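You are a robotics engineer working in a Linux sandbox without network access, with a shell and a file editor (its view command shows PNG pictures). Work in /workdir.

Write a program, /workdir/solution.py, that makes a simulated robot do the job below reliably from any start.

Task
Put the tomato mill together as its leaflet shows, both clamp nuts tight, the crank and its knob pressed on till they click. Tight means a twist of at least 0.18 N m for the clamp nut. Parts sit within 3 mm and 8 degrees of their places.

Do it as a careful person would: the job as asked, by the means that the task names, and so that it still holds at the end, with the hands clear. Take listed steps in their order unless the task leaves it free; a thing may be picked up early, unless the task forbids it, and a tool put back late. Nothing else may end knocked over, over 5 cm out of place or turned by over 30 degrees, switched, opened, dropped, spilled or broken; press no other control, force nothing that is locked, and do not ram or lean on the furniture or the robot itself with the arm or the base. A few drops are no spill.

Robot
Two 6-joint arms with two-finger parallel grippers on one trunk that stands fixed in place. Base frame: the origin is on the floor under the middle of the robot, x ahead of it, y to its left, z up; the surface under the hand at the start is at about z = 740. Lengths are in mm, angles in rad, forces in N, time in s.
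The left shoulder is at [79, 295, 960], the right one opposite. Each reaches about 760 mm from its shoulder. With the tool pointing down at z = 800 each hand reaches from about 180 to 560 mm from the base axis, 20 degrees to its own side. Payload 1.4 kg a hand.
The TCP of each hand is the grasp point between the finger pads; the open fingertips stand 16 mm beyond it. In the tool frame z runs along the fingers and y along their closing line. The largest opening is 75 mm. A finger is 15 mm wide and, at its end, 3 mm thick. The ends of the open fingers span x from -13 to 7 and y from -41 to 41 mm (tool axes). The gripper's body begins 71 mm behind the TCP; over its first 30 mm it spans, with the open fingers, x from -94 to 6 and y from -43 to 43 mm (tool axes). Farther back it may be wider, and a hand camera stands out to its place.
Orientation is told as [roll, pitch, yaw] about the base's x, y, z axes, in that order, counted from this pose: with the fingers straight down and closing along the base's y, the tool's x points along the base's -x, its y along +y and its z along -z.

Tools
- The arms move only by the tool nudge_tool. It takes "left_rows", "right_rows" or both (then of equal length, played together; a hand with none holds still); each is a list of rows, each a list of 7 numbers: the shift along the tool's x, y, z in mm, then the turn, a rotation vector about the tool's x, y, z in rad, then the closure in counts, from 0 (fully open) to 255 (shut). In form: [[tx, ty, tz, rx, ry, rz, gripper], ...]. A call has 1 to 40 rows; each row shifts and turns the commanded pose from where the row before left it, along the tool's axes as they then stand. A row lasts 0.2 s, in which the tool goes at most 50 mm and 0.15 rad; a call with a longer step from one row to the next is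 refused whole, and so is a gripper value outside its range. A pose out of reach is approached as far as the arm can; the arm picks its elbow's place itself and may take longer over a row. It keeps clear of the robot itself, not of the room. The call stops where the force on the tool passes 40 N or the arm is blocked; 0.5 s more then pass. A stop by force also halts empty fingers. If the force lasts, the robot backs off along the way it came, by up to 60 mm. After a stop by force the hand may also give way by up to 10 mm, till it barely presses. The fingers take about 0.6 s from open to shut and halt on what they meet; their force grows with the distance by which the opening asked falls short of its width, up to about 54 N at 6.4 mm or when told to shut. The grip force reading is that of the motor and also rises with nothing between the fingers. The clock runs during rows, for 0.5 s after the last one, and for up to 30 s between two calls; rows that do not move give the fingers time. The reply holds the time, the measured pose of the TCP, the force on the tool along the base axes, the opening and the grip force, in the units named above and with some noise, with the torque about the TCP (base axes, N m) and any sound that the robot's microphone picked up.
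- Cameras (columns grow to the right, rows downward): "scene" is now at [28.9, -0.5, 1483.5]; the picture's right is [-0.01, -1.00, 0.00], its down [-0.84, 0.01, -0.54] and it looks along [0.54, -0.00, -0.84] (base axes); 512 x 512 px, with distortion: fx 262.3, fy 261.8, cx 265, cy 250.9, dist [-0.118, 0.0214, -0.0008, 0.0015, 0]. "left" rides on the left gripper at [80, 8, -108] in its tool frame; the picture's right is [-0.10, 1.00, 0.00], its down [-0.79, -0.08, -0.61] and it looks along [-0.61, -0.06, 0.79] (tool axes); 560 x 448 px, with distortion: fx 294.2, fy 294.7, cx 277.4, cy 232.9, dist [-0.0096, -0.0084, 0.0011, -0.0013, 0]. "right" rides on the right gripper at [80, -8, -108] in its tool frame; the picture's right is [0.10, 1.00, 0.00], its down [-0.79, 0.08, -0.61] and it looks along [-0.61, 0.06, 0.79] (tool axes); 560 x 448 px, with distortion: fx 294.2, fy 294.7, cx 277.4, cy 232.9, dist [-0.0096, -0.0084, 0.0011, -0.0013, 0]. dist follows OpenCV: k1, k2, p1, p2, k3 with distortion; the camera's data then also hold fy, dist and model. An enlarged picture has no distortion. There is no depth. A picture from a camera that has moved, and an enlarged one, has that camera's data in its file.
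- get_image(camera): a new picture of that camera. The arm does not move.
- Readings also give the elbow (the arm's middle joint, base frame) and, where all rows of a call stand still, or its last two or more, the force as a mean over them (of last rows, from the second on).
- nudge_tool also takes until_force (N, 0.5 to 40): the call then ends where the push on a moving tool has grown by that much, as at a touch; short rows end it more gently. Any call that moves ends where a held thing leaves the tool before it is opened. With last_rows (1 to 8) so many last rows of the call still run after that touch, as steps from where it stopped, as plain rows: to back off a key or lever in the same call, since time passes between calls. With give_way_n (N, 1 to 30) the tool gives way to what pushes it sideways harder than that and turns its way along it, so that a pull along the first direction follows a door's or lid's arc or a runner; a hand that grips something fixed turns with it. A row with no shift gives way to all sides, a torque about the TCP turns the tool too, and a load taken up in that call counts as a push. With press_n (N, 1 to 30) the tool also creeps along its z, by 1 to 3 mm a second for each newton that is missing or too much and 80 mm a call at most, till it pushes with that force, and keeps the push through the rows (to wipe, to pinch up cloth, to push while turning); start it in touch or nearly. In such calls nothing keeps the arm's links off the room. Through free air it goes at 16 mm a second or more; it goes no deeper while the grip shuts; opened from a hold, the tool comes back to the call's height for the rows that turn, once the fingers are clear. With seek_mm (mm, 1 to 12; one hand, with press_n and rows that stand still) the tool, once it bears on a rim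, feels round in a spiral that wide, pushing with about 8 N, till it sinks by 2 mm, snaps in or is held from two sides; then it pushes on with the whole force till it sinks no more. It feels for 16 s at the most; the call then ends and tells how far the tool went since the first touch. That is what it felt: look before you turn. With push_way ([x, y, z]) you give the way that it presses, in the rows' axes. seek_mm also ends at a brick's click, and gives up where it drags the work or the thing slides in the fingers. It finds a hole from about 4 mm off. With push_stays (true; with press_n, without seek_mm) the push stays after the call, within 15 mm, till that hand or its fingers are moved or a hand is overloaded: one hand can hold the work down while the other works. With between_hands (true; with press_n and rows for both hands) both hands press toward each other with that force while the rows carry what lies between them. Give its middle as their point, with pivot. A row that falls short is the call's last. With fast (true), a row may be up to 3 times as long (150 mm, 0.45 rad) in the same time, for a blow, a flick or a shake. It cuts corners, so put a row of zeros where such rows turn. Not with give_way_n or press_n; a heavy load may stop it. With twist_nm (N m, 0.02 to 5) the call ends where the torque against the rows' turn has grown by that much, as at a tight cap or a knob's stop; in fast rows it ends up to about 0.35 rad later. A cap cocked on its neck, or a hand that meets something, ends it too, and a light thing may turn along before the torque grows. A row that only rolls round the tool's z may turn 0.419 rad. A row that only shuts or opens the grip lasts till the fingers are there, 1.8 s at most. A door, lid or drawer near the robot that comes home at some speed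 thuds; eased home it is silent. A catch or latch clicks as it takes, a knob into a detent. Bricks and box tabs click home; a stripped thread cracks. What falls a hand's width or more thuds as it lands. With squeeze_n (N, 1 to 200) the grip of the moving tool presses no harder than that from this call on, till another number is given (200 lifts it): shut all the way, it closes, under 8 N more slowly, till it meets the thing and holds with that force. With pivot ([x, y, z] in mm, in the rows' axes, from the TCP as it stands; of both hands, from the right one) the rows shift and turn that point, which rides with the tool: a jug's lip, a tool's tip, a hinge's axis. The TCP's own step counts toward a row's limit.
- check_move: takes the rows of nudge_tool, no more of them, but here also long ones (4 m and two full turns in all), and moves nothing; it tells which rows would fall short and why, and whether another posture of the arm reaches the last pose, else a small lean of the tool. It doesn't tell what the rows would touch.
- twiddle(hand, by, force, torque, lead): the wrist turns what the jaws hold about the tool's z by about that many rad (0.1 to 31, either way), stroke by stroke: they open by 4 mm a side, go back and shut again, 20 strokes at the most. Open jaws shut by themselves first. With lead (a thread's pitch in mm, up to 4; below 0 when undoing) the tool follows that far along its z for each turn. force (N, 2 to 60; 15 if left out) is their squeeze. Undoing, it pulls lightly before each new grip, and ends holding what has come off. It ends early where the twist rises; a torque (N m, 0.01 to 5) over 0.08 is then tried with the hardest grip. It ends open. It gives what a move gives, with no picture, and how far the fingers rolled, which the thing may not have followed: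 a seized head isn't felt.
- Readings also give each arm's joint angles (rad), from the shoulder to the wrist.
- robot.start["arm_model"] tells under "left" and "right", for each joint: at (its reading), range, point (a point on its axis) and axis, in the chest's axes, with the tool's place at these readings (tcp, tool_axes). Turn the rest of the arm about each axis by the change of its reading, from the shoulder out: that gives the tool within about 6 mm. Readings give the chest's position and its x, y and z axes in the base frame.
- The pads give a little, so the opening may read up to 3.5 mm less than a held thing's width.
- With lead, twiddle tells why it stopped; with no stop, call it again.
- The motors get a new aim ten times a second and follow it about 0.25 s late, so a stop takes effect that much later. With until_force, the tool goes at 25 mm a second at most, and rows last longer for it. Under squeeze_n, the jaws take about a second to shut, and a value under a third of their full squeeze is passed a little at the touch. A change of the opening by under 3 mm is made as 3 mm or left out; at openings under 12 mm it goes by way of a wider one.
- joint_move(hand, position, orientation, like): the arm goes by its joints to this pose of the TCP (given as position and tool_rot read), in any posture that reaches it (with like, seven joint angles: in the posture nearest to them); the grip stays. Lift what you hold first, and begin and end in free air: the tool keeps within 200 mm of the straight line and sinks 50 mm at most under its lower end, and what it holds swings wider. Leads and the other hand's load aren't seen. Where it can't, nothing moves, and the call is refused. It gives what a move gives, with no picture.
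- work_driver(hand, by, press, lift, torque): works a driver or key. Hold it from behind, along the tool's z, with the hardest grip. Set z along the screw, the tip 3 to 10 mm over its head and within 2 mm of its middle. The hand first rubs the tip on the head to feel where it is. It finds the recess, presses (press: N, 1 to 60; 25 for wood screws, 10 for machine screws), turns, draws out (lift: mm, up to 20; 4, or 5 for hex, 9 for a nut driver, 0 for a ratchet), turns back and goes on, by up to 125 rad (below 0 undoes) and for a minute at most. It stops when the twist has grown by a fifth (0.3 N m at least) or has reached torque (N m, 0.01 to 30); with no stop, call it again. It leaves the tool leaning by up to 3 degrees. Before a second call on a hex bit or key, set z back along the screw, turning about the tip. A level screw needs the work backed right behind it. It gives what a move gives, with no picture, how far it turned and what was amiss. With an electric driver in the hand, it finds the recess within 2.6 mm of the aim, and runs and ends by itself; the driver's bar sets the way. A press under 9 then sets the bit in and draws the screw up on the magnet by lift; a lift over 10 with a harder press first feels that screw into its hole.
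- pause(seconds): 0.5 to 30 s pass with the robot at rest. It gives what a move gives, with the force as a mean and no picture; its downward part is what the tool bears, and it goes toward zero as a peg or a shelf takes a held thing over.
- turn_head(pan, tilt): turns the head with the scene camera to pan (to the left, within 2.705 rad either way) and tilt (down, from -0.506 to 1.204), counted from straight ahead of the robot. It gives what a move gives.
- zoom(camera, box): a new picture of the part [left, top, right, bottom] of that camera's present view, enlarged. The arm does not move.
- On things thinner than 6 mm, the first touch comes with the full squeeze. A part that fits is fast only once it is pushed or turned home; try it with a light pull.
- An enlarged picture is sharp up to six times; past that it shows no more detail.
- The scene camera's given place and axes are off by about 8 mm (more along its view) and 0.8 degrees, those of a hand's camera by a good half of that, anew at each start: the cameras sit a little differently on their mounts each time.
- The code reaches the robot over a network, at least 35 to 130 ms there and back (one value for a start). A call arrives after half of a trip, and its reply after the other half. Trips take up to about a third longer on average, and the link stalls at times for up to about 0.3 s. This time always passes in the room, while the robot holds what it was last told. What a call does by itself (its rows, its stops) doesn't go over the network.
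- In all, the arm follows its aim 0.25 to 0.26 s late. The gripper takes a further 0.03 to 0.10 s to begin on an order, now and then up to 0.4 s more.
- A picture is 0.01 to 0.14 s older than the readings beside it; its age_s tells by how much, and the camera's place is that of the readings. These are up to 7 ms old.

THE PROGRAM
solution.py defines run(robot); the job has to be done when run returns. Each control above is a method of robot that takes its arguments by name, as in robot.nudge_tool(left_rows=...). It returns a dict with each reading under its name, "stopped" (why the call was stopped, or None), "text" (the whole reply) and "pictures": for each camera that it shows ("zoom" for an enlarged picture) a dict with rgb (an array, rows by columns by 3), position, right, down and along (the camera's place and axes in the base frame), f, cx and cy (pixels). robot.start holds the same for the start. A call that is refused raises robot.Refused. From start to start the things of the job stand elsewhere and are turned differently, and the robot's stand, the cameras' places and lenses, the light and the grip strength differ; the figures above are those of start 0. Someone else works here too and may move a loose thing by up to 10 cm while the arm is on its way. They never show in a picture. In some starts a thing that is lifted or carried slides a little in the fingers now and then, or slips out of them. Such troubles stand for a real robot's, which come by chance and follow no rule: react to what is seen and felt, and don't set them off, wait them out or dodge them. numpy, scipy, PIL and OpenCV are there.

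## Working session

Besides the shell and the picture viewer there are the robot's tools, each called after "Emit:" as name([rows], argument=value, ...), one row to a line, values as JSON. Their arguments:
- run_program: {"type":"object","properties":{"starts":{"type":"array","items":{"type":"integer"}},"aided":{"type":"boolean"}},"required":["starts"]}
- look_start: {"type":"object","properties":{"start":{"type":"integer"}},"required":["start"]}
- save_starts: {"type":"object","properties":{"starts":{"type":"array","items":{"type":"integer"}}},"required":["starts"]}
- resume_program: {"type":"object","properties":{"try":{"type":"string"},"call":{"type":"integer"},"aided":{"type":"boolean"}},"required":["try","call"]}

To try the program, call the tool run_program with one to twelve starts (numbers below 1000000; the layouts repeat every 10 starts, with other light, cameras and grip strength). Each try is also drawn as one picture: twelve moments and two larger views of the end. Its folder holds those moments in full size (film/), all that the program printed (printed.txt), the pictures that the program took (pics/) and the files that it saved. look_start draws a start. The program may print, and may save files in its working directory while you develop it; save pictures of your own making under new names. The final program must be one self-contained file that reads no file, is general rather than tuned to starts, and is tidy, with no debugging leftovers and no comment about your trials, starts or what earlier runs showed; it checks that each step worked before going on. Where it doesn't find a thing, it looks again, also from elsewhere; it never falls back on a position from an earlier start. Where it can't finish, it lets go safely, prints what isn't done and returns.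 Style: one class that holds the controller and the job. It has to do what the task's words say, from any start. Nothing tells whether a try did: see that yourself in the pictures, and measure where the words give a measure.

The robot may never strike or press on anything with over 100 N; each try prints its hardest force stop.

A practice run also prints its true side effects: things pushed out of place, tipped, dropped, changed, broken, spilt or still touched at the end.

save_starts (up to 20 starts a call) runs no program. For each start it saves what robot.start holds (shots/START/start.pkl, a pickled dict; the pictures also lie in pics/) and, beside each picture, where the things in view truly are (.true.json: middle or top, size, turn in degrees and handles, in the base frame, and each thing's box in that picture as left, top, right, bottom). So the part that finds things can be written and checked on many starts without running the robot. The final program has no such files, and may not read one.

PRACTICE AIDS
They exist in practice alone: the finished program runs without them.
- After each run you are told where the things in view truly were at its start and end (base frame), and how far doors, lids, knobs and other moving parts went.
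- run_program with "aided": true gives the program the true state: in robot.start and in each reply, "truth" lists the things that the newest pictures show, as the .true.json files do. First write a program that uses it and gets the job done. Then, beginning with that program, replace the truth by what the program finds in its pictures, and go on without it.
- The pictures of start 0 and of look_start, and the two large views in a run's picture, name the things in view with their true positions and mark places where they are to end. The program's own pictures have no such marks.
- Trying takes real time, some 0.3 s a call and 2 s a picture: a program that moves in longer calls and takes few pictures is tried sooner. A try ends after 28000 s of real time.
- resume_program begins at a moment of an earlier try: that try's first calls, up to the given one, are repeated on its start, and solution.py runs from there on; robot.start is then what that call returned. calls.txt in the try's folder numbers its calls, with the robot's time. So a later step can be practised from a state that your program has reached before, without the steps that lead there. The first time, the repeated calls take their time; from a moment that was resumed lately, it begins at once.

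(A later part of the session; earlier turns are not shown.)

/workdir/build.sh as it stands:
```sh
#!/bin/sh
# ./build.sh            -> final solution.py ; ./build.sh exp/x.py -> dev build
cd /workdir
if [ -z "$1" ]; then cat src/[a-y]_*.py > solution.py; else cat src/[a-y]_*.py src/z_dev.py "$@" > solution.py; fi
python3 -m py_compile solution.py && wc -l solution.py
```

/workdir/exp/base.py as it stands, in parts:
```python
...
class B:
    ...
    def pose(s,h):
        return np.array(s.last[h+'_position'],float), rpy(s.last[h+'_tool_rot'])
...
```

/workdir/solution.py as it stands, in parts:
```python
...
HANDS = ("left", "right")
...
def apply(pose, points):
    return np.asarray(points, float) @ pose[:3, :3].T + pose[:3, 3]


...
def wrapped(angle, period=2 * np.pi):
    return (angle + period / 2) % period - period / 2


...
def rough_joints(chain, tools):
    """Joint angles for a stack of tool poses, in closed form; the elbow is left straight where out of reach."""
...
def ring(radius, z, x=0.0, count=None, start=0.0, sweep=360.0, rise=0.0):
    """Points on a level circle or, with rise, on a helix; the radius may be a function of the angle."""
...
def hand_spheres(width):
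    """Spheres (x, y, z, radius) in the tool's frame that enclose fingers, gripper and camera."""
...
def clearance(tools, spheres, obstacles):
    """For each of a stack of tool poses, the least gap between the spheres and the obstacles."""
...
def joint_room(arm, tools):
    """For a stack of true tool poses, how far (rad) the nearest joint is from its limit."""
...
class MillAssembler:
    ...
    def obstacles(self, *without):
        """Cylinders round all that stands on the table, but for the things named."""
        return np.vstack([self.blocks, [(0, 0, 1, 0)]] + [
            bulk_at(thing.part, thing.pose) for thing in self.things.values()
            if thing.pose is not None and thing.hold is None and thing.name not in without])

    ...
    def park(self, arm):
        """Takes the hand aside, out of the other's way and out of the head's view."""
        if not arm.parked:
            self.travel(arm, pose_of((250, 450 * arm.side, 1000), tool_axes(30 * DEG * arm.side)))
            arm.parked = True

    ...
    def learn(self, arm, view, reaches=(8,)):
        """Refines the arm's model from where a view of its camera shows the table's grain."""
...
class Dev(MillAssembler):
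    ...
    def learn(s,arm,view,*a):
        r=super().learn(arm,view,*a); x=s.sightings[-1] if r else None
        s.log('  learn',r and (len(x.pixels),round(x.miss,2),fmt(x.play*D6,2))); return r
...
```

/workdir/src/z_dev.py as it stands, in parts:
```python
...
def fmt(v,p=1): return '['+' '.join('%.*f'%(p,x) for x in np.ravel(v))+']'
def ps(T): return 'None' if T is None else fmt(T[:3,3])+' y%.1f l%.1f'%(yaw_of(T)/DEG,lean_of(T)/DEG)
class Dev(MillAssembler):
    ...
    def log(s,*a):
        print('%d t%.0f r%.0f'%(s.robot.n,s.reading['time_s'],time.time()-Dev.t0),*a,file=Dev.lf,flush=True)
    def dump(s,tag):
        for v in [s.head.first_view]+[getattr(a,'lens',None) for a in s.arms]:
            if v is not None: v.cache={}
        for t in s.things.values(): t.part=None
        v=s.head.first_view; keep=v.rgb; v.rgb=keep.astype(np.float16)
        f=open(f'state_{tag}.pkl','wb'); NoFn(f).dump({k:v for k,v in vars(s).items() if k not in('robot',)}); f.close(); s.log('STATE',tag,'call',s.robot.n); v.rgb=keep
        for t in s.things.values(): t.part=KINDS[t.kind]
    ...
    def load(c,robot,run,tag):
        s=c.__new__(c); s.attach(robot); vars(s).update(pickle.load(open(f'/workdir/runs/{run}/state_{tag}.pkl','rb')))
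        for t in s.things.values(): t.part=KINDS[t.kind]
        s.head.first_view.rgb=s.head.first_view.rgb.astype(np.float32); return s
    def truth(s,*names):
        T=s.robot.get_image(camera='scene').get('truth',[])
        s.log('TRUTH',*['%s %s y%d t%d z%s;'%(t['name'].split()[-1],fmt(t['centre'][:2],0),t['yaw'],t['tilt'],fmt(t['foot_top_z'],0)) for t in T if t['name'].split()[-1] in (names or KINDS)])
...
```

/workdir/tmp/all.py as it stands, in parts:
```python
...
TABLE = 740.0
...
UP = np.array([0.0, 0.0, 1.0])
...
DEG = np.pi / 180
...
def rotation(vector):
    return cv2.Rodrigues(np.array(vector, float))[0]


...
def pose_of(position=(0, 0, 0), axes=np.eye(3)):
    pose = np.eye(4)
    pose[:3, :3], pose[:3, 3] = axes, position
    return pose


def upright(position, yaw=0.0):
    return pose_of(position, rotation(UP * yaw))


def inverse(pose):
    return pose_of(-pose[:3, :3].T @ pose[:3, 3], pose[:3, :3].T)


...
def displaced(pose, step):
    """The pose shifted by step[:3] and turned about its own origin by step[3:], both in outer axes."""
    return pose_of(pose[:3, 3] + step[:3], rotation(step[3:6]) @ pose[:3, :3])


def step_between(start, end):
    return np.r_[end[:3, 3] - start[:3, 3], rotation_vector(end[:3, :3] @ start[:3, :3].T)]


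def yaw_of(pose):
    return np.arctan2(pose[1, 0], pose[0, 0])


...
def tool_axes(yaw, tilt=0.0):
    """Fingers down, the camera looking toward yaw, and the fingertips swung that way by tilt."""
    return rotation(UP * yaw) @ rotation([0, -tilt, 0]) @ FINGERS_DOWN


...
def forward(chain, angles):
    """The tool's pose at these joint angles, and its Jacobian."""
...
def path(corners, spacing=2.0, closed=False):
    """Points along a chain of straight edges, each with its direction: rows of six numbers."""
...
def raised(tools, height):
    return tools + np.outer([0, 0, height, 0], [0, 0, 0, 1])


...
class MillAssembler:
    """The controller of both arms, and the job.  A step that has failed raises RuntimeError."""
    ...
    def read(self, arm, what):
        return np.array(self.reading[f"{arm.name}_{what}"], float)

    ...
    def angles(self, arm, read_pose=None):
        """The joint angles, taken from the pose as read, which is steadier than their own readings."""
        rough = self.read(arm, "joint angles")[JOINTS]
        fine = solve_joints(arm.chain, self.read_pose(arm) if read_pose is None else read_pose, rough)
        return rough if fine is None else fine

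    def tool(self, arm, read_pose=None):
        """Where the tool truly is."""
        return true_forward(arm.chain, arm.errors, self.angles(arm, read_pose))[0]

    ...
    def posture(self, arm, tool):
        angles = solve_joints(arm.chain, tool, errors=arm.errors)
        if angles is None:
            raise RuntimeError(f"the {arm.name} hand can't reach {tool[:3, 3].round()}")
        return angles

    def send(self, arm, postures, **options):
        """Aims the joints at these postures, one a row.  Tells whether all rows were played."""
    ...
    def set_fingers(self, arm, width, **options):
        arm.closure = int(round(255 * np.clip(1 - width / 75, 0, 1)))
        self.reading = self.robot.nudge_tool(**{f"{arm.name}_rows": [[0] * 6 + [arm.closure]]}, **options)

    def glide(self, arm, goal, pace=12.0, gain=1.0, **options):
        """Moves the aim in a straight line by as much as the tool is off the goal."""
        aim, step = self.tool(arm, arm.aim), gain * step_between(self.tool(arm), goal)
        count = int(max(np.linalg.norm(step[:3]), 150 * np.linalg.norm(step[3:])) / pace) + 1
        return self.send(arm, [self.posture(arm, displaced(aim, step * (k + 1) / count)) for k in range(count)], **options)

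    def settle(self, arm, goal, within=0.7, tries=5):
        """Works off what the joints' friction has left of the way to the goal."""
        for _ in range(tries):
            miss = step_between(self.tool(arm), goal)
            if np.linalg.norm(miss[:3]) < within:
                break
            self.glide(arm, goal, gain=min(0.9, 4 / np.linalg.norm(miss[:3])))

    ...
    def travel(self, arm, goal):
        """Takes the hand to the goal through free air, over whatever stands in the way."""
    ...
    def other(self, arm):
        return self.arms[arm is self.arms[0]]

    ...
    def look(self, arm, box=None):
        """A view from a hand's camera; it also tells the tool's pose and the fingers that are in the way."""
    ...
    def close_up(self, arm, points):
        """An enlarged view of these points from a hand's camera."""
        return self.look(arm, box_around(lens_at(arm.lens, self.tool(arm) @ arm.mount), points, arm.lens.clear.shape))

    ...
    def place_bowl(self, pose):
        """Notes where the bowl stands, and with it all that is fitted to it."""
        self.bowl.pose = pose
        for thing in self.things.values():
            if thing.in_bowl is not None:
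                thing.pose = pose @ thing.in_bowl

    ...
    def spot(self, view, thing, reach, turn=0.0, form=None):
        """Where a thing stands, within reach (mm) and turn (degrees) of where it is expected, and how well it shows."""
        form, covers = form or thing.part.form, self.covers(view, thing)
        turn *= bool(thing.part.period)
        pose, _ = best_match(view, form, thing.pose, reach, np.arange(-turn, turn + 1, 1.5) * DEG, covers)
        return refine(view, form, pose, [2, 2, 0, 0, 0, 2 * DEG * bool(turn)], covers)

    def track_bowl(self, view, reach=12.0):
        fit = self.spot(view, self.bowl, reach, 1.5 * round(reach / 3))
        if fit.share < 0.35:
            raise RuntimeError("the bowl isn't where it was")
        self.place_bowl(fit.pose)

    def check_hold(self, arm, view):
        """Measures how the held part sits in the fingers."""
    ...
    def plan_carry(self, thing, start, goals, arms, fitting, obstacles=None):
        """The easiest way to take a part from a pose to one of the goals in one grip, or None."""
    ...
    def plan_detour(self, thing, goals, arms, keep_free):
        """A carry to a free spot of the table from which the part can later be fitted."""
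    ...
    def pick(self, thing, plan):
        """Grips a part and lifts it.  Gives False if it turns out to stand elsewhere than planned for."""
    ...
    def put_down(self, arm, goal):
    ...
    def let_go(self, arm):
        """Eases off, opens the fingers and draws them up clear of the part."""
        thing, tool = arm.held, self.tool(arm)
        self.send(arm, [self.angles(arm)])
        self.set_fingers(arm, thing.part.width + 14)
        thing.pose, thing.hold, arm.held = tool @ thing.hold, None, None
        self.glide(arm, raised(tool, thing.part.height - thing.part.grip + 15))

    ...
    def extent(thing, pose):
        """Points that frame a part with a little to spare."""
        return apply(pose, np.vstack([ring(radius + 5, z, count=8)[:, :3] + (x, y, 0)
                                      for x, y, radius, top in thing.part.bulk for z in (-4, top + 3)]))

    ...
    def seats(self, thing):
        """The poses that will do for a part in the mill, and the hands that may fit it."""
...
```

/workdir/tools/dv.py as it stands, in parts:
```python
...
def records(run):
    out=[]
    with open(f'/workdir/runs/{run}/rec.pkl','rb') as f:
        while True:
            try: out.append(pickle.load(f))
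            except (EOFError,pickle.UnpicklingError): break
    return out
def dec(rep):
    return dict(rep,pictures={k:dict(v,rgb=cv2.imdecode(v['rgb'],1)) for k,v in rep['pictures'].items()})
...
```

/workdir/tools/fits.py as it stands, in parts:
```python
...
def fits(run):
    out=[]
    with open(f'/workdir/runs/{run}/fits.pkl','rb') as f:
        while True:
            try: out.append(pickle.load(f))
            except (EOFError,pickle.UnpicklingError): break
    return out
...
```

View /workdir/tmp/a.png

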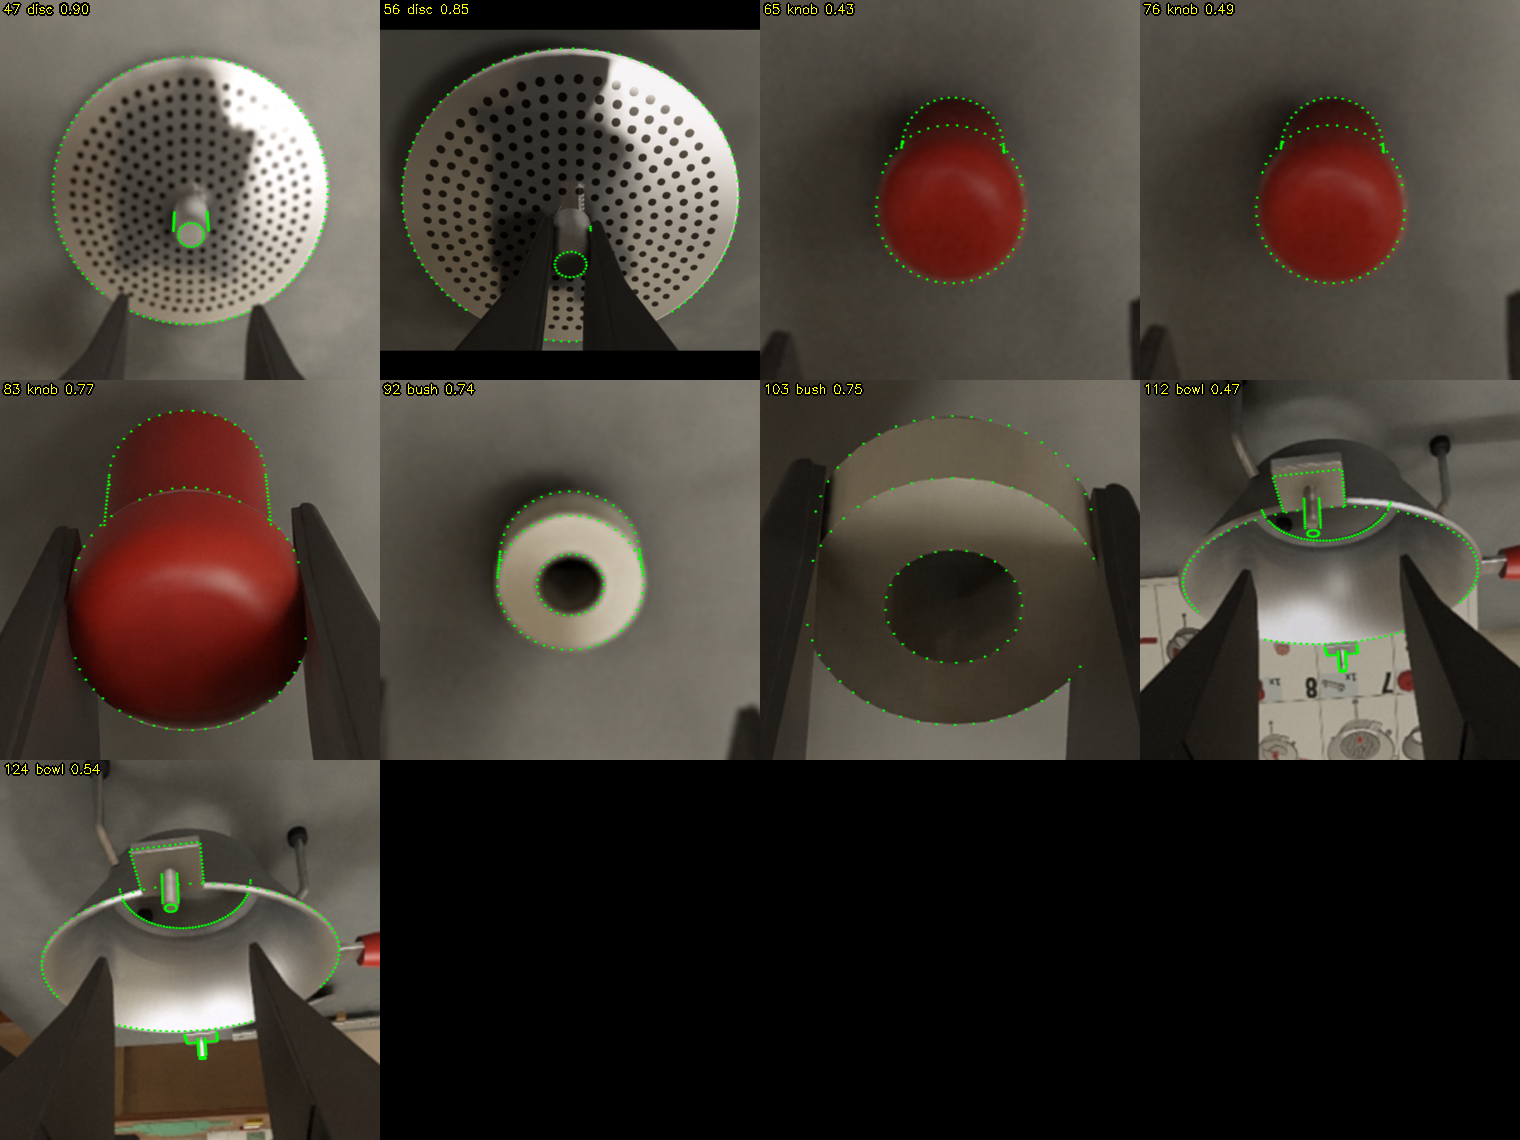

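```bash
cd /workdir
cat > tmp/k.py <<'E'
import sys; sys.path.insert(0,'/workdir/tools')
from dv import *
import matplotlib; matplotlib.use('Agg'); import matplotlib.pyplot as plt
E
python3 -c "import matplotlib" ; cat > tmp/k.py <<'E'
import sys; sys.path.insert(0,'/workdir/tools')
from dv import *
def data(run):
    R=records(run); m=MillAssembler(SimpleNamespace(start=dec(R[0][2]))); D={a.name:[] for a in m.arms}
    for i,(n,kw,rep) in enumerate(R):
        if n!='nudge_tool': continue
        for a in m.arms:
            if a.name+'_rows' in kw:
                q0=m.angles(a); c0=m.angles(a,a.aim); m.reading=rep
                for r in kw[a.name+'_rows']: a.aim=a.aim@pose_of(r[:3],rotation(r[3:6]))
                q=m.angles(a); c=m.angles(a,a.aim); J=forward(a.chain,q)[1]
                tau=J.T@np.r_[m.read(a,'ft_force')/1000,m.read(a,'moment')]
                D[a.name].append((i,len(kw[a.name+'_rows']),c-c0,q-q0,c-q,tau,q))
    return D
if __name__=='__main__':
  for run in ('012_start21','012_start24'):
    for h,d in data(run).items():
        lag=np.array([x[4] for x in d]); tau=np.array([x[5] for x in d])
        print(run,h,'K',np.array([-np.polyfit(lag[:,j],tau[:,j],1)[0] for j in range(6)]),'corr',np.array([np.corrcoef(lag[:,j],tau[:,j])[0,1] for j in range(6)]),'lag sd mrad',lag.std(0)*1e3,'mean',lag.mean(0)*1e3)
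  np.set_printoptions(precision=1)
  for x in data('012_start21')['right']:
    if 91<=x[0]<=108: print(x[0],x[1],'dc',x[2]*1e3,'dq',x[3]*1e3,'lag',x[4]*1e3,'tau',x[5]*10)
E
python3 tmp/k.py
```

```text
012_start21 left K [ 12.8   28.68 -18.94  31.48   4.4    4.8 ] corr [-0.15 -0.46  0.26 -0.46 -0.22 -0.3 ] lag sd mrad [3.46 6.6  8.38 7.32 5.17 4.85] mean [-0.44  0.13 -3.28  2.69 -0.95  0.09]
012_start21 right K [18.71  9.69 35.3  -7.26 11.03  1.36] corr [-0.26 -0.18 -0.28  0.08 -0.34 -0.08] lag sd mrad [2.55 6.15 4.79 4.86 2.56 2.92] mean [-0.38  1.28 -1.33 -0.31  0.67 -0.27]
012_start24 left K [-1.96  9.03 21.37  5.09  4.65 11.2 ] corr [ 0.03 -0.17 -0.29 -0.07 -0.16 -0.64] lag sd mrad [2.33 7.34 7.17 5.81 2.61 4.58] mean [ 0.49 -0.67 -1.06  0.98  0.17 -0.62]
012_start24 right K [-9.18  2.67 14.58  8.72 17.78 -0.26] corr [ 0.1  -0.07 -0.22 -0.15 -0.39  0.02] lag sd mrad [2.36 6.69 6.64 5.31 2.5  3.45] mean [-1.36  2.12 -4.78  1.95  1.11  0.35]
91 24 dc [1372.2  925.8 -630.  -296.9  -10.1  -24.4] dq [1370.4  919.2 -637.5 -292.4  -12.6  -22.5] lag [ 0.5  6.   2.8 -3.7  1.  -0.8] tau [ 1.2  9.7 13.3  8.8 -0.6  0.2]
93 4 dc [   3.9   54.9   51.5 -101.8    0.9    2.7] dq [   0.9   50.5   57.  -102.4   -0.2    0.9] lag [ 3.5 10.5 -2.7 -3.   2.2  1. ] tau [-3.9  1.5 -7.5 -8.6  1.1 -0.3]
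94 2 dc [  3.2  25.1   8.9 -34.4   1.2   2. ] dq [  3.3  27.3   7.3 -30.5  -0.3   2.2] lag [ 3.5  8.3 -1.1 -7.   3.7  0.8] tau [ 2.5  3.4  4.8  3.5 -1.   0.3]
95 1 dc [-0.  -0.1  3.6 -7.5  1.4 -0.1] dq [ 1.8  4.4  0.1 -8.9  2.5  1.9] lag [ 1.6  3.9  2.3 -5.6  2.5 -1.2] tau [  0.8  -6.  -14.1 -11.4  -0.4  -0.9]
96 1 dc [-1.7 -4.1  3.6  0.4 -0.9 -1.8] dq [ 0.2 -1.1  9.7 -6.6  0.3  0.2] lag [-0.3  0.9 -3.9  1.5  1.3 -3.2] tau [  1.2  -4.2 -13.2 -11.7  -0.7  -0.6]
97 1 dc [-1.9 -3.  -5.3  6.4 -1.2 -2. ] dq [-4.2 -0.2 -0.5  4.  -1.7 -3.2] lag [ 2.  -2.  -8.6  3.9  1.9 -2. ] tau [ 3.4  2.2 -0.4 -1.8 -1.1  0.3]
98 1 dc [ 1.9 -2.8 -4.9  2.9  0.4  0.9] dq [ 2.4 -0.8 -7.   4.8 -0.5 -2.5] lag [ 1.5 -4.  -6.6  2.   2.8  1.4] tau [-1.6  0.3 -1.1 -1.3  0.4  0. ]
99 1 dc [-0.3 -2.2  1.5 -1.5  0.9  3.2] dq [-0.9 -1.2  0.4 -1.2 -0.2  1.1] lag [ 2.1 -5.  -5.5  1.8  3.9  3.5] tau [1.  2.5 2.  0.8 0.2 0.3]
100 1 dc [-0.  0. -0.  0.  0. -0.] dq [ 2.2 -1.1 -0.8  0.4  3.9  2.2] lag [-0.1 -3.9 -4.7  1.3 -0.   1.3] tau [-0.  -3.3 -3.7 -1.9  0.1 -0.1]
101 4 dc [ -0.4 -39.1 -29.   68.1  -0.   -0.4] dq [ -0.6 -37.2 -24.   61.2  -0.   -0.6] lag [ 0.1 -5.8 -9.7  8.3  0.   1.5] tau [-0.8  4.3  2.5 -0.2  0.4  0. ]
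102 13 dc [-115.  -599.5 1090.3 -482.6    0.7   58.2] dq [-111.4 -613.1 1079.3 -471.9    0.4   57.5] lag [-3.5  7.7  1.3 -2.4  0.3  2.1] tau [ 0.5 -0.1  0.5  0.6 -0.4 -0.1]
104 3 dc [ -2.8  80.   -0.9 -44.3   4.8   2.8] dq [ -4.7  81.2   5.6 -46.8   2.4   4.1] lag [-1.5  6.6 -5.2  0.2  2.7  0.8] tau [ 3.1 -1.3 -5.  -3.1 -2.1  0.7]
105 2 dc [  2.1  17.   -1.6 -20.5   2.3  -1.2] dq [ 1.2 15.3 -4.7 -8.6  0.2  1.2] lag [ -0.6   8.2  -2.2 -11.7   4.8  -1.6] tau [-0.8 -6.7 -1.8  2.3  0.6 -0.1]
106 1 dc [ 0.6 -8.2  2.2 11.7 -4.8  1.6] dq [ 0.9 -0.3 -0.8  3.2 -1.9 -1.1] lag [-0.9  0.3  0.8 -3.2  1.8  1.1] tau [-1.  -2.9 -3.8 -1.5  0.8 -0.2]
107 1 dc [0. 0. 0. 0. 0. 0.] dq [ 0.3  0.2 -0.3  0.1  0.   0.3] lag [-1.2  0.2  1.  -3.4  1.8  0.8] tau [ 0.9 -3.4 -5.6 -2.5 -0.3 -0. ]
108 2 dc [ -1.7 -70.5 -19.2  87.5   1.9   0.3] dq [  1.  -64.  -15.6  79.6   1.   -1. ] lag [-4.  -6.3 -2.5  4.6  2.7  2. ] tau [ 0.9 -1.6 -6.  -4.3 -0.5 -0.5]Traceback (most recent call last):
  File "<string>", line 1, in <module>
    import matplotlib
ModuleNotFoundError: No module named 'matplotlib'
```

```bash
cd /workdir && cat > exp/d3.py <<'E'
class X(Dev):
    def fetch(self, thing):
        for _ in range(6):
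            goals, arms = self.seats(thing)
            plan = self.plan_carry(thing, thing.pose, goals, arms, True)
            detour = not plan and self.plan_detour(thing, goals, arms, np.zeros((0,4)))
            if self.pick(thing, plan or detour):
                if plan: return plan
                self.put_down(detour.arm, detour.goal)
        raise RuntimeError('fetch')
    def watch(self, arm, point, up=0):
        o=self.other(arm); d=point-o.chain.points[0]; yaw=np.arctan2(d[1],d[0])
        if o.parked:
            self.set_fingers(o,75)
            self.travel(o, pose_of(np.r_[point[:2]-175*np.array([np.cos(yaw),np.sin(yaw)]),935+up], tool_axes(yaw,(30 if not up else 10)*DEG)))
        self.close_up(o, point+np.array([[x,y,z] for x in(-25,25) for y in(-25,25) for z in(-25,35)])*(3 if up else 1)); self.log('WATCH')
    def wiggle(self, arm, radius, twist=0):
        aim=self.tool(arm,arm.aim)
        steps=[np.r_[radius*np.cos(a),radius*np.sin(a),0,0,0,twist*np.sin(2*a)] for a in np.arange(8)*45*DEG]+[np.zeros(6)]
        self.send(arm,[self.posture(arm,displaced(aim,s)) for s in steps])
    def fit(self, thing, depth=5):
        plan=self.fetch(thing); arm,part=plan.arm,thing.part
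        local=inverse(self.work_place)@plan.goal
        seat=lambda h=0: raised(self.bowl.pose@local,h)@inverse(thing.hold)
        self.travel(arm, seat(part.entry+38))
        self.track_bowl(self.look(arm))
        self.check_hold(arm, self.close_up(arm, self.extent(thing, self.tool(arm) @ thing.hold)))
        self.glide(arm, seat(part.entry+12))
        self.glide(arm, seat(part.entry+4),6)
        self.track_bowl(self.look(arm),3)
        self.settle(arm, seat(part.entry+2),1.0,3)
        self.watch(arm,(self.bowl.pose@local)[:3,3]+UP*part.entry, 60 if part.seat<100 else 0)
        height=lambda: self.tool(arm)[2,3]-seat()[2,3]
        lag=lambda: self.tool(arm)[2,3]-self.tool(arm,arm.aim)[2,3]
        n=0
        for _ in range(30):
            self.log('   height %.1f lag %.1f off'%(height(),lag()), fmt(step_between(self.tool(arm),seat())[:2]))
            if lag()>7:
                if height()<depth-2 or n==4: break
                n+=1; self.wiggle(arm,0.5+n)
            else:
                g=seat(); g[2,3]=self.tool(arm)[2,3]-min(6,9-lag()); self.glide(arm,g,3,gain=np.array([.5,.5,1,.3,.3,.3]))
        self.watch(arm,(self.bowl.pose@local)[:3,3], 60 if part.seat<100 else 0)
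        self.truth('bowl',thing.kind)
        return arm
    def finish(self,arm):
        thing=arm.held
        self.let_go(arm); thing.in_bowl=inverse(self.bowl.pose)@upright(np.r_[thing.pose[:2,3],TABLE+thing.part.seat],yaw_of(thing.pose))
        self.place_bowl(self.bowl.pose)
        self.glide(arm,raised(self.tool(arm),15))
        v=self.look(arm); self.track_bowl(v); f=self.spot(v,thing,5,6); thing.in_bowl=inverse(self.bowl.pose)@f.pose; self.log('IN BOWL',ps(thing.in_bowl)); self.place_bowl(self.bowl.pose)
        self.truth('bowl',thing.kind); self.work_place=self.bowl.pose
        self.dump(thing.name.replace(' ',''))
E
cat > exp/r.py <<'E'
def run(robot):
    import traceback
    m=X.load(robot,'012_start21','pulled')
    try:
        for n in ('disc','paddle'): m.finish(m.fit(m.things[n]))
    except Exception: m.log(traceback.format_exc()); print('EXC')
E
./build.sh exp/d3.py exp/r.py
```

```text
1401 solution.py
```

Emit:
resume_program(try="012_start21", call=125, aided=true)

```text
start 21: the program ran to its end; ended at 255 s after 18 calls; force stops 0; side effects: mill disc is still touched; picture: runs/013_start21/film.png
truly, at the start (base frame, mm): tomato mill bowl middle [565.0, -22.0, 805.0], turned -88.0 degrees; sieve disc middle [353.0, -139.0, 751.0], turned 116.0 degrees; mill paddle middle [538.0, -247.0, 789.0], turned 84.0 degrees; bridge bar middle [568.0, -345.0, 754.0], turned 7.0 degrees; bearing bush middle [405.0, -15.0, 748.0], turned -21.0 degrees; clamp nut middle [656.0, 172.0, 747.0], turned 141.0 degrees; clamp nut middle [446.0, 154.0, 747.0], turned -166.0 degrees; mill crank middle [354.0, 222.0, 753.0], turned 169.0 degrees; crank knob middle [360.0, 104.0, 760.0], turned 58.0 degrees; mozzarella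 slice middle [457.0, 278.0, 754.0], turned -90.0 degrees; mozzarella slice middle [460.0, 342.0, 754.0], turned 90.0 degrees; sausage slice middle [523.0, 278.0, 754.0], turned -53.0 degrees; tomato half middle [526.0, 342.0, 756.0], turned 127.0 degrees; prep board middle [557.0, 310.0, 744.0], turned -90.0 degrees; sausage slice middle [589.0, 278.0, 754.0], turned -16.0 degrees; tomato half middle [592.0, 342.0, 756.0], turned 164.0 degrees
truly, at the end (base frame, mm): tomato mill bowl middle [452.0, 16.0, 805.0], turned -177.0 degrees; sieve disc middle [403.0, 14.0, 802.0], turned 169.0 degrees; mill paddle middle [538.0, -247.0, 789.0], turned 84.0 degrees; bridge bar middle [568.0, -345.0, 754.0], turned 7.0 degrees; bearing bush middle [282.0, -159.0, 748.0], turned -31.0 degrees; clamp nut middle [656.0, 172.0, 747.0], turned 141.0 degrees; clamp nut middle [446.0, 154.0, 747.0], turned -166.0 degrees; mill crank middle [354.0, 222.0, 753.0], turned 169.0 degrees; crank knob middle [261.0, 139.0, 760.0], turned 27.0 degrees; mozzarella slice middle [457.0, 278.0, 754.0], turned -90.0 degrees; sausage slice middle [523.0, 278.0, 754.0], turned -53.0 degrees; sausage slice middle [589.0, 278.0, 754.0], turned -16.0 degrees; mozzarella slice middle [460.0, 342.0, 754.0], turned 90.0 degrees; prep board middle [557.0, 310.0, 744.0], turned -90.0 degrees; tomato half middle [526.0, 342.0, 756.0], turned 127.0 degrees; sausage slice middle [655.0, 278.0, 754.0], turned 21.0 degrees
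EXC
```

```bash
cd /workdir; cat > tools/l <<'E'
#!/bin/sh
# tools/l run [from to] 
awk -v a=${2:-0} -v b=${3:-99999} '{ if ($1+0==$1) n=$1; if (n>=a && n<=b) print }' /workdir/runs/$1*/log.txt | sed 's/ M \[[^]]*\]//; s/ r[0-9]* / /; s/\(lag \[[^ ]* [^ ]* [^ ]*\) [^]]*\]/\1]/; s/   */ /g' | cut -c1-${W:-170}
E
chmod +x tools/l; tools/l 013 | grep -v '^ *[~^]'; python3 tools/fits.py 013_start21 s=500 c=3
```

```text
0 t228 PICK disc right [359.3 -258.9 740.0] y0.0 l0.0 tool [358.1 -259.2 766.1] y10.0 l15.0 goal [400.4 11.3 780.0] y32.4 l0.0 cost 7.6
1 t234 mv20 l [249.8 448.6 998.1] y29.7 l0.4 lag [0.2 1.4 1.9] F [0.2 -0.4 -0.4] w 49.7 
2 t235 grip r [249.8 -450.2 998.8] y-29.8 l0.2 lag [0.2 0.2 1.2] F [-0.1 0.2 -1.2] w 33.9 
3 t238 mv12 r [359.1 -259.7 822.0] y9.8 l15.2 lag [-1.0 0.6 -1.8] F [0.1 -0.5 0.4] w 33.9 
4 t238 learn (39, 0.09, '[-0.07 -0.32 -0.12 -0.03 0.05 -0.10]')
4 t238 fit disc [359.6 -258.9 740.0] y-0.0 l0.0 share 0.78 n168
5 t240 mv3 r [356.9 -259.5 786.2] y9.9 l15.0 lag [0.4 1.0 -1.9] F [-2.2 0.1 0.5] w 33.9 
6 t241 mv3 r [360.0 -258.6 767.6] y10.0 l15.0 lag [-1.2 0.5 -1.8] F [0.6 0.5 0.4] w 33.9 
7 t242 mv1 r [357.8 -258.8 765.8] y10.0 l14.9 lag [-0.4 0.2 -1.3] F [-0.8 -0.6 0.2] w 33.9 
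8 t243 mv1 r [357.6 -259.0 765.8] y10.3 l14.9 lag [0.4 0.2 -1.0] F [2.1 0.4 -0.4] w 33.9 
9 t244 mv1 r [357.5 -258.4 765.6] y10.3 l14.9 lag [1.2 -0.5 -0.5] F [-0.3 -0.5 0.7] w 33.9 
10 t244 mv1 r [357.9 -259.1 765.8] y10.0 l14.9 lag [1.6 -0.4 -0.2] F [-0.5 0.3 0.2] w 33.9 
11 t245 grip r [358.1 -259.3 765.7] y10.0 l14.9 lag [1.4 -0.2 -0.1] F [-0.2 0.2 -0.2] w 10.6 
12 t247 mv4 r [354.3 -259.9 786.2] y9.9 l14.0 lag [5.2 0.3 4.4] F [0.3 0.0 -1.7] w 10.6 
13 t252 mv20 r [398.2 9.0 851.4] y42.3 l14.8 lag [1.1 1.1 0.3] F [-3.5 -2.5 -1.2] w 10.6 
14 t252 fit bowl [399.9 11.6 740.0] y-87.7 l0.0 share 0.56 n195
15 t252 fit disc [5.0 0.2 24.4] y-169.6 l165.2 share 0.83 n118
15 t252 hold change [-0.03 0.18 -0.82 -0.02 -0.14 -0.00]
16 t253 mv3 r [398.6 11.0 826.1] y42.4 l14.6 lag [1.5 0.7 -0.9] F [0.4 0.7 -0.8] w 10.6 
17 t254 mv2 r [399.4 10.8 816.1] y42.4 l14.9 lag [1.1 0.5 -0.1] F [-0.3 -0.2 -0.8] w 10.6 
18 t254 fit bowl [399.7 11.7 740.0] y-87.7 l0.0 share 0.25 n69
18 t254 Traceback (most recent call last):
 File "solution.py", line 1400, in run
 for n in ('disc','paddle'): m.finish(m.fit(m.things[n]))
 File "solution.py", line 1372, in fit
 self.track_bowl(self.look(arm),3)
 File "solution.py", line 1077, in track_bowl
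 raise RuntimeError("the bowl isn't where it was")
RuntimeError: the bowl isn't where it was
```

View /workdir/tmp/a.png

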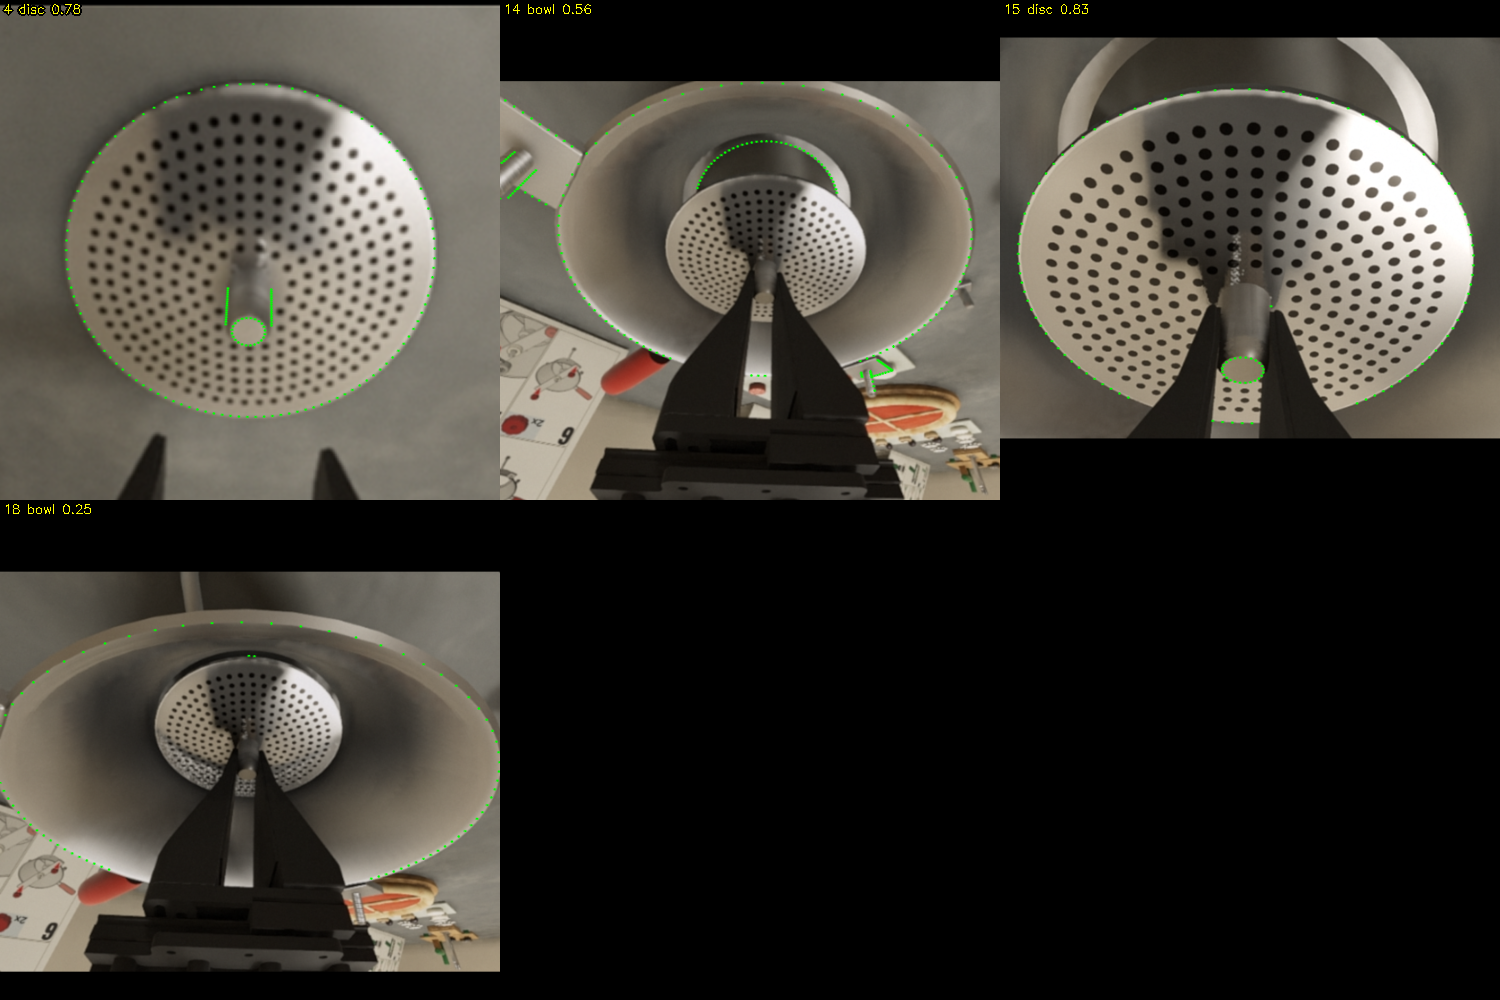

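```bash
cd /workdir && cat > exp/views.py <<'E'
def views_of(m,name,target,d,pts,elevs=(15,35,55,80),per=2,arms=None):
    out=[]
    for arm in arms or m.arms:
        for el in elevs:
            for az in range(-180,180,15):
                axes=tool_axes(az*DEG,(90-el-37.6+15)*DEG); eye=target+d*np.array([-np.cos(az*DEG)*np.cos(el*DEG),-np.sin(az*DEG)*np.cos(el*DEG),np.sin(el*DEG)])
                T=pose_of(eye-axes@arm.mount[:3,3],axes)
                if joint_room(arm,T)>0.03 and abs(rough_joints(arm.chain,T)[4]-1.57)<0.7 and clearance([T],hand_spheres(75),m.obstacles())[0]>14: out.append((arm,el,az,T))
    sel=[]
    for el in elevs:
        c=[o for o in out if o[1]==el]
        if c:
            a,b=max(((a,b) for a in c for b in c),key=lambda p:abs(wrapped((p[0][2]-p[1][2])*DEG)))
            sel+=[a,b][:per if a is not b else 1]
    return [(name,pts)+s for s in sel]
def shoot(m,jobs):
    data=[]
    for arm in m.arms:
        js=[j for j in jobs if j[2] is arm]
        if not js: continue
        m.park(m.other(arm)); m.set_fingers(arm,75)
        for name,pts,_,el,az,T in sorted(js,key=lambda j:(j[0],j[4])):
            try: m.travel(arm,T)
            except RuntimeError as e: m.log(e); continue
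            v=m.look(arm); ok=m.learn(arm,v); calls=[m.close_up(arm,p).call for p in pts]
            data.append(dict(name=name,arm=HANDS.index(arm.name),el=el,az=az,full=v.call,zooms=calls,angles=v.angles,sighting=len(m.sightings)-1 if ok else None))
            m.log('VIEW',name,arm.name,el,az,ok)
    m.views=data; m.dump('views')
E
cat > exp/r.py <<'E'
def run(robot):
    import traceback
    m=Dev.load(robot,'012_start21','pulled')
    try:
        jobs=[]
        for n in ('disc','paddle','bar','bush','nut 2','crank','knob'):
            t=m.things[n] if n[:3]!='nut' else min((m.things['nut 1'],m.things['nut 2']),key=lambda t:t.pose[0,3])
            pts=[m.extent(t,t.pose)]; cube=np.array([[x,y,z] for x in(-12,12) for y in(-12,12) for z in(-12,12)])
            if n=='paddle': pts.append(apply(t.pose,cube+(0,0,88)))
            if n in('disc','crank'): pts.append(apply(t.pose,cube+(0,0,10)))
            jobs+=views_of(m,t.name,t.pose[:3,3]+UP*t.part.height/2,{'paddle':240,'bar':260}.get(n,185),pts,per=1 if n=='bar' else 2)
        b=m.bowl.pose
        jobs+=views_of(m,'bowl',b[:3,3]+UP*100,270,[m.extent(m.things['disc'],raised(b,40)),apply(b,cube*1.6+(97,0,115)),apply(b,cube*1.6+(-97,0,115)),apply(b,ring(100,110)[:,:3])],(8,25,45,65))
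        m.log('JOBS',[(j[0],j[2].name[0],j[3],j[4]) for j in jobs])
        shoot(m,jobs)
    except Exception: m.log(traceback.format_exc()); print('EXC')
E
./build.sh exp/views.py exp/r.py && cd tmp && python3 - <<'E'
exec(open('../solution.py').read())
st=pickle.load(open('/workdir/shots/0/start.pkl','rb'))
shoot=lambda m,j:None
run(SimpleNamespace(start=st,Refused=Exception)); print(open('log.txt').read())
E
```

```text
1386 solution.py
0 t228 r1 JOBS [('disc', 'r', 35, 90), ('disc', 'r', 35, -75), ('disc', 'r', 55, -90), ('disc', 'r', 55, 90), ('disc', 'r', 80, -120), ('disc', 'r', 80, 60), ('paddle', 'l', 15, -30), ('paddle', 'r', 15, 30), ('paddle', 'r', 35, 90), ('paddle', 'r', 35, -75), ('paddle', 'r', 55, 90), ('paddle', 'r', 55, -75), ('paddle', 'r', 80, -90), ('paddle', 'r', 80, 105), ('bar', 'r', 15, -30), ('bar', 'r', 35, 75), ('bar', 'r', 55, -60), ('bar', 'r', 80, -120), ('bush', 'l', 35, -75), ('bush', 'r', 35, 105), ('bush', 'l', 55, -120), ('bush', 'r', 55, 60), ('bush', 'r', 80, -75), ('bush', 'r', 80, 105), ('nut 2', 'l', 35, -105), ('nut 2', 'l', 35, -75), ('nut 2', 'l', 55, -120), ('nut 2', 'l', 55, 60), ('nut 2', 'l', 80, 30), ('nut 2', 'l', 80, 90), ('crank', 'l', 15, -45), ('crank', 'r', 15, 45), ('crank', 'r', 35, 45), ('crank', 'l', 35, -105), ('crank', 'l', 55, -120), ('crank', 'l', 55, 60), ('crank', 'l', 80, -135), ('crank', 'l', 80, 45), ('knob', 'l', 35, -105), ('knob', 'r', 35, 75), ('knob', 'l', 55, -120), ('knob', 'l', 55, 60), ('knob', 'l', 80, 45), ('knob', 'l', 80, 90), ('bowl', 'l', 8, -60), ('bowl', 'r', 8, 60), ('bowl', 'r', 25, 90), ('bowl', 'l', 25, -75), ('bowl', 'l', 45, -105), ('bowl', 'r', 45, 75)]
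```

```bash
cd /workdir && sed -i "s|^        m.log('JOBS'|        jobs+=views_of(m,'bowl',b[:3,3]+UP*60,230,jobs[-1][1],(60,75))\n        m.log('JOBS'|" exp/r.py && ./build.sh exp/views.py exp/r.py
```

```text
1387 solution.py
```

Emit:
resume_program(try="012_start21", call=125, aided=true)

```text
start 21: the program ran to its end; ended at 483 s after 217 calls; force stops 0; side effects: none; picture: runs/014_start21/film.png
truly, at the start (base frame, mm): tomato mill bowl middle [565.0, -22.0, 805.0], turned -88.0 degrees; sieve disc middle [353.0, -139.0, 751.0], turned 116.0 degrees; mill paddle middle [538.0, -247.0, 789.0], turned 84.0 degrees; bridge bar middle [568.0, -345.0, 754.0], turned 7.0 degrees; bearing bush middle [405.0, -15.0, 748.0], turned -21.0 degrees; clamp nut middle [656.0, 172.0, 747.0], turned 141.0 degrees; clamp nut middle [446.0, 154.0, 747.0], turned -166.0 degrees; mill crank middle [354.0, 222.0, 753.0], turned 169.0 degrees; crank knob middle [360.0, 104.0, 760.0], turned 58.0 degrees; mozzarella slice middle [457.0, 278.0, 754.0], turned -90.0 degrees; mozzarella slice middle [460.0, 342.0, 754.0], turned 90.0 degrees; sausage slice middle [523.0, 278.0, 754.0], turned -53.0 degrees; tomato half middle [526.0, 342.0, 756.0], turned 127.0 degrees; prep board middle [557.0, 310.0, 744.0], turned -90.0 degrees; sausage slice middle [589.0, 278.0, 754.0], turned -16.0 degrees; tomato half middle [592.0, 342.0, 756.0], turned 164.0 degrees
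truly, at the end (base frame, mm): tomato mill bowl middle [452.0, 16.0, 805.0], turned -177.0 degrees; sieve disc middle [364.0, -257.0, 751.0], turned 136.0 degrees; mill paddle middle [538.0, -247.0, 789.0], turned 84.0 degrees; bridge bar middle [568.0, -345.0, 754.0], turned 7.0 degrees; bearing bush middle [282.0, -159.0, 748.0], turned -31.0 degrees; clamp nut middle [656.0, 172.0, 747.0], turned 141.0 degrees; clamp nut middle [446.0, 154.0, 747.0], turned -166.0 degrees; mill crank middle [354.0, 222.0, 753.0], turned 169.0 degrees; crank knob middle [261.0, 139.0, 760.0], turned 27.0 degrees; wooden rest middle [568.0, -345.0, 746.0], turned 7.0 degrees; leaflet middle [807.0, -139.0, 873.0], turned -91.0 degrees; mozzarella slice middle [460.0, 342.0, 754.0], turned 90.0 degrees; mozzarella slice middle [457.0, 278.0, 754.0], turned -90.0 degrees; tomato half middle [526.0, 342.0, 756.0], turned 127.0 degrees; sausage slice middle [523.0, 278.0, 754.0], turned -53.0 degrees; pizza base middle [557.0, 565.0, 761.0], turned -90.0 degrees
```

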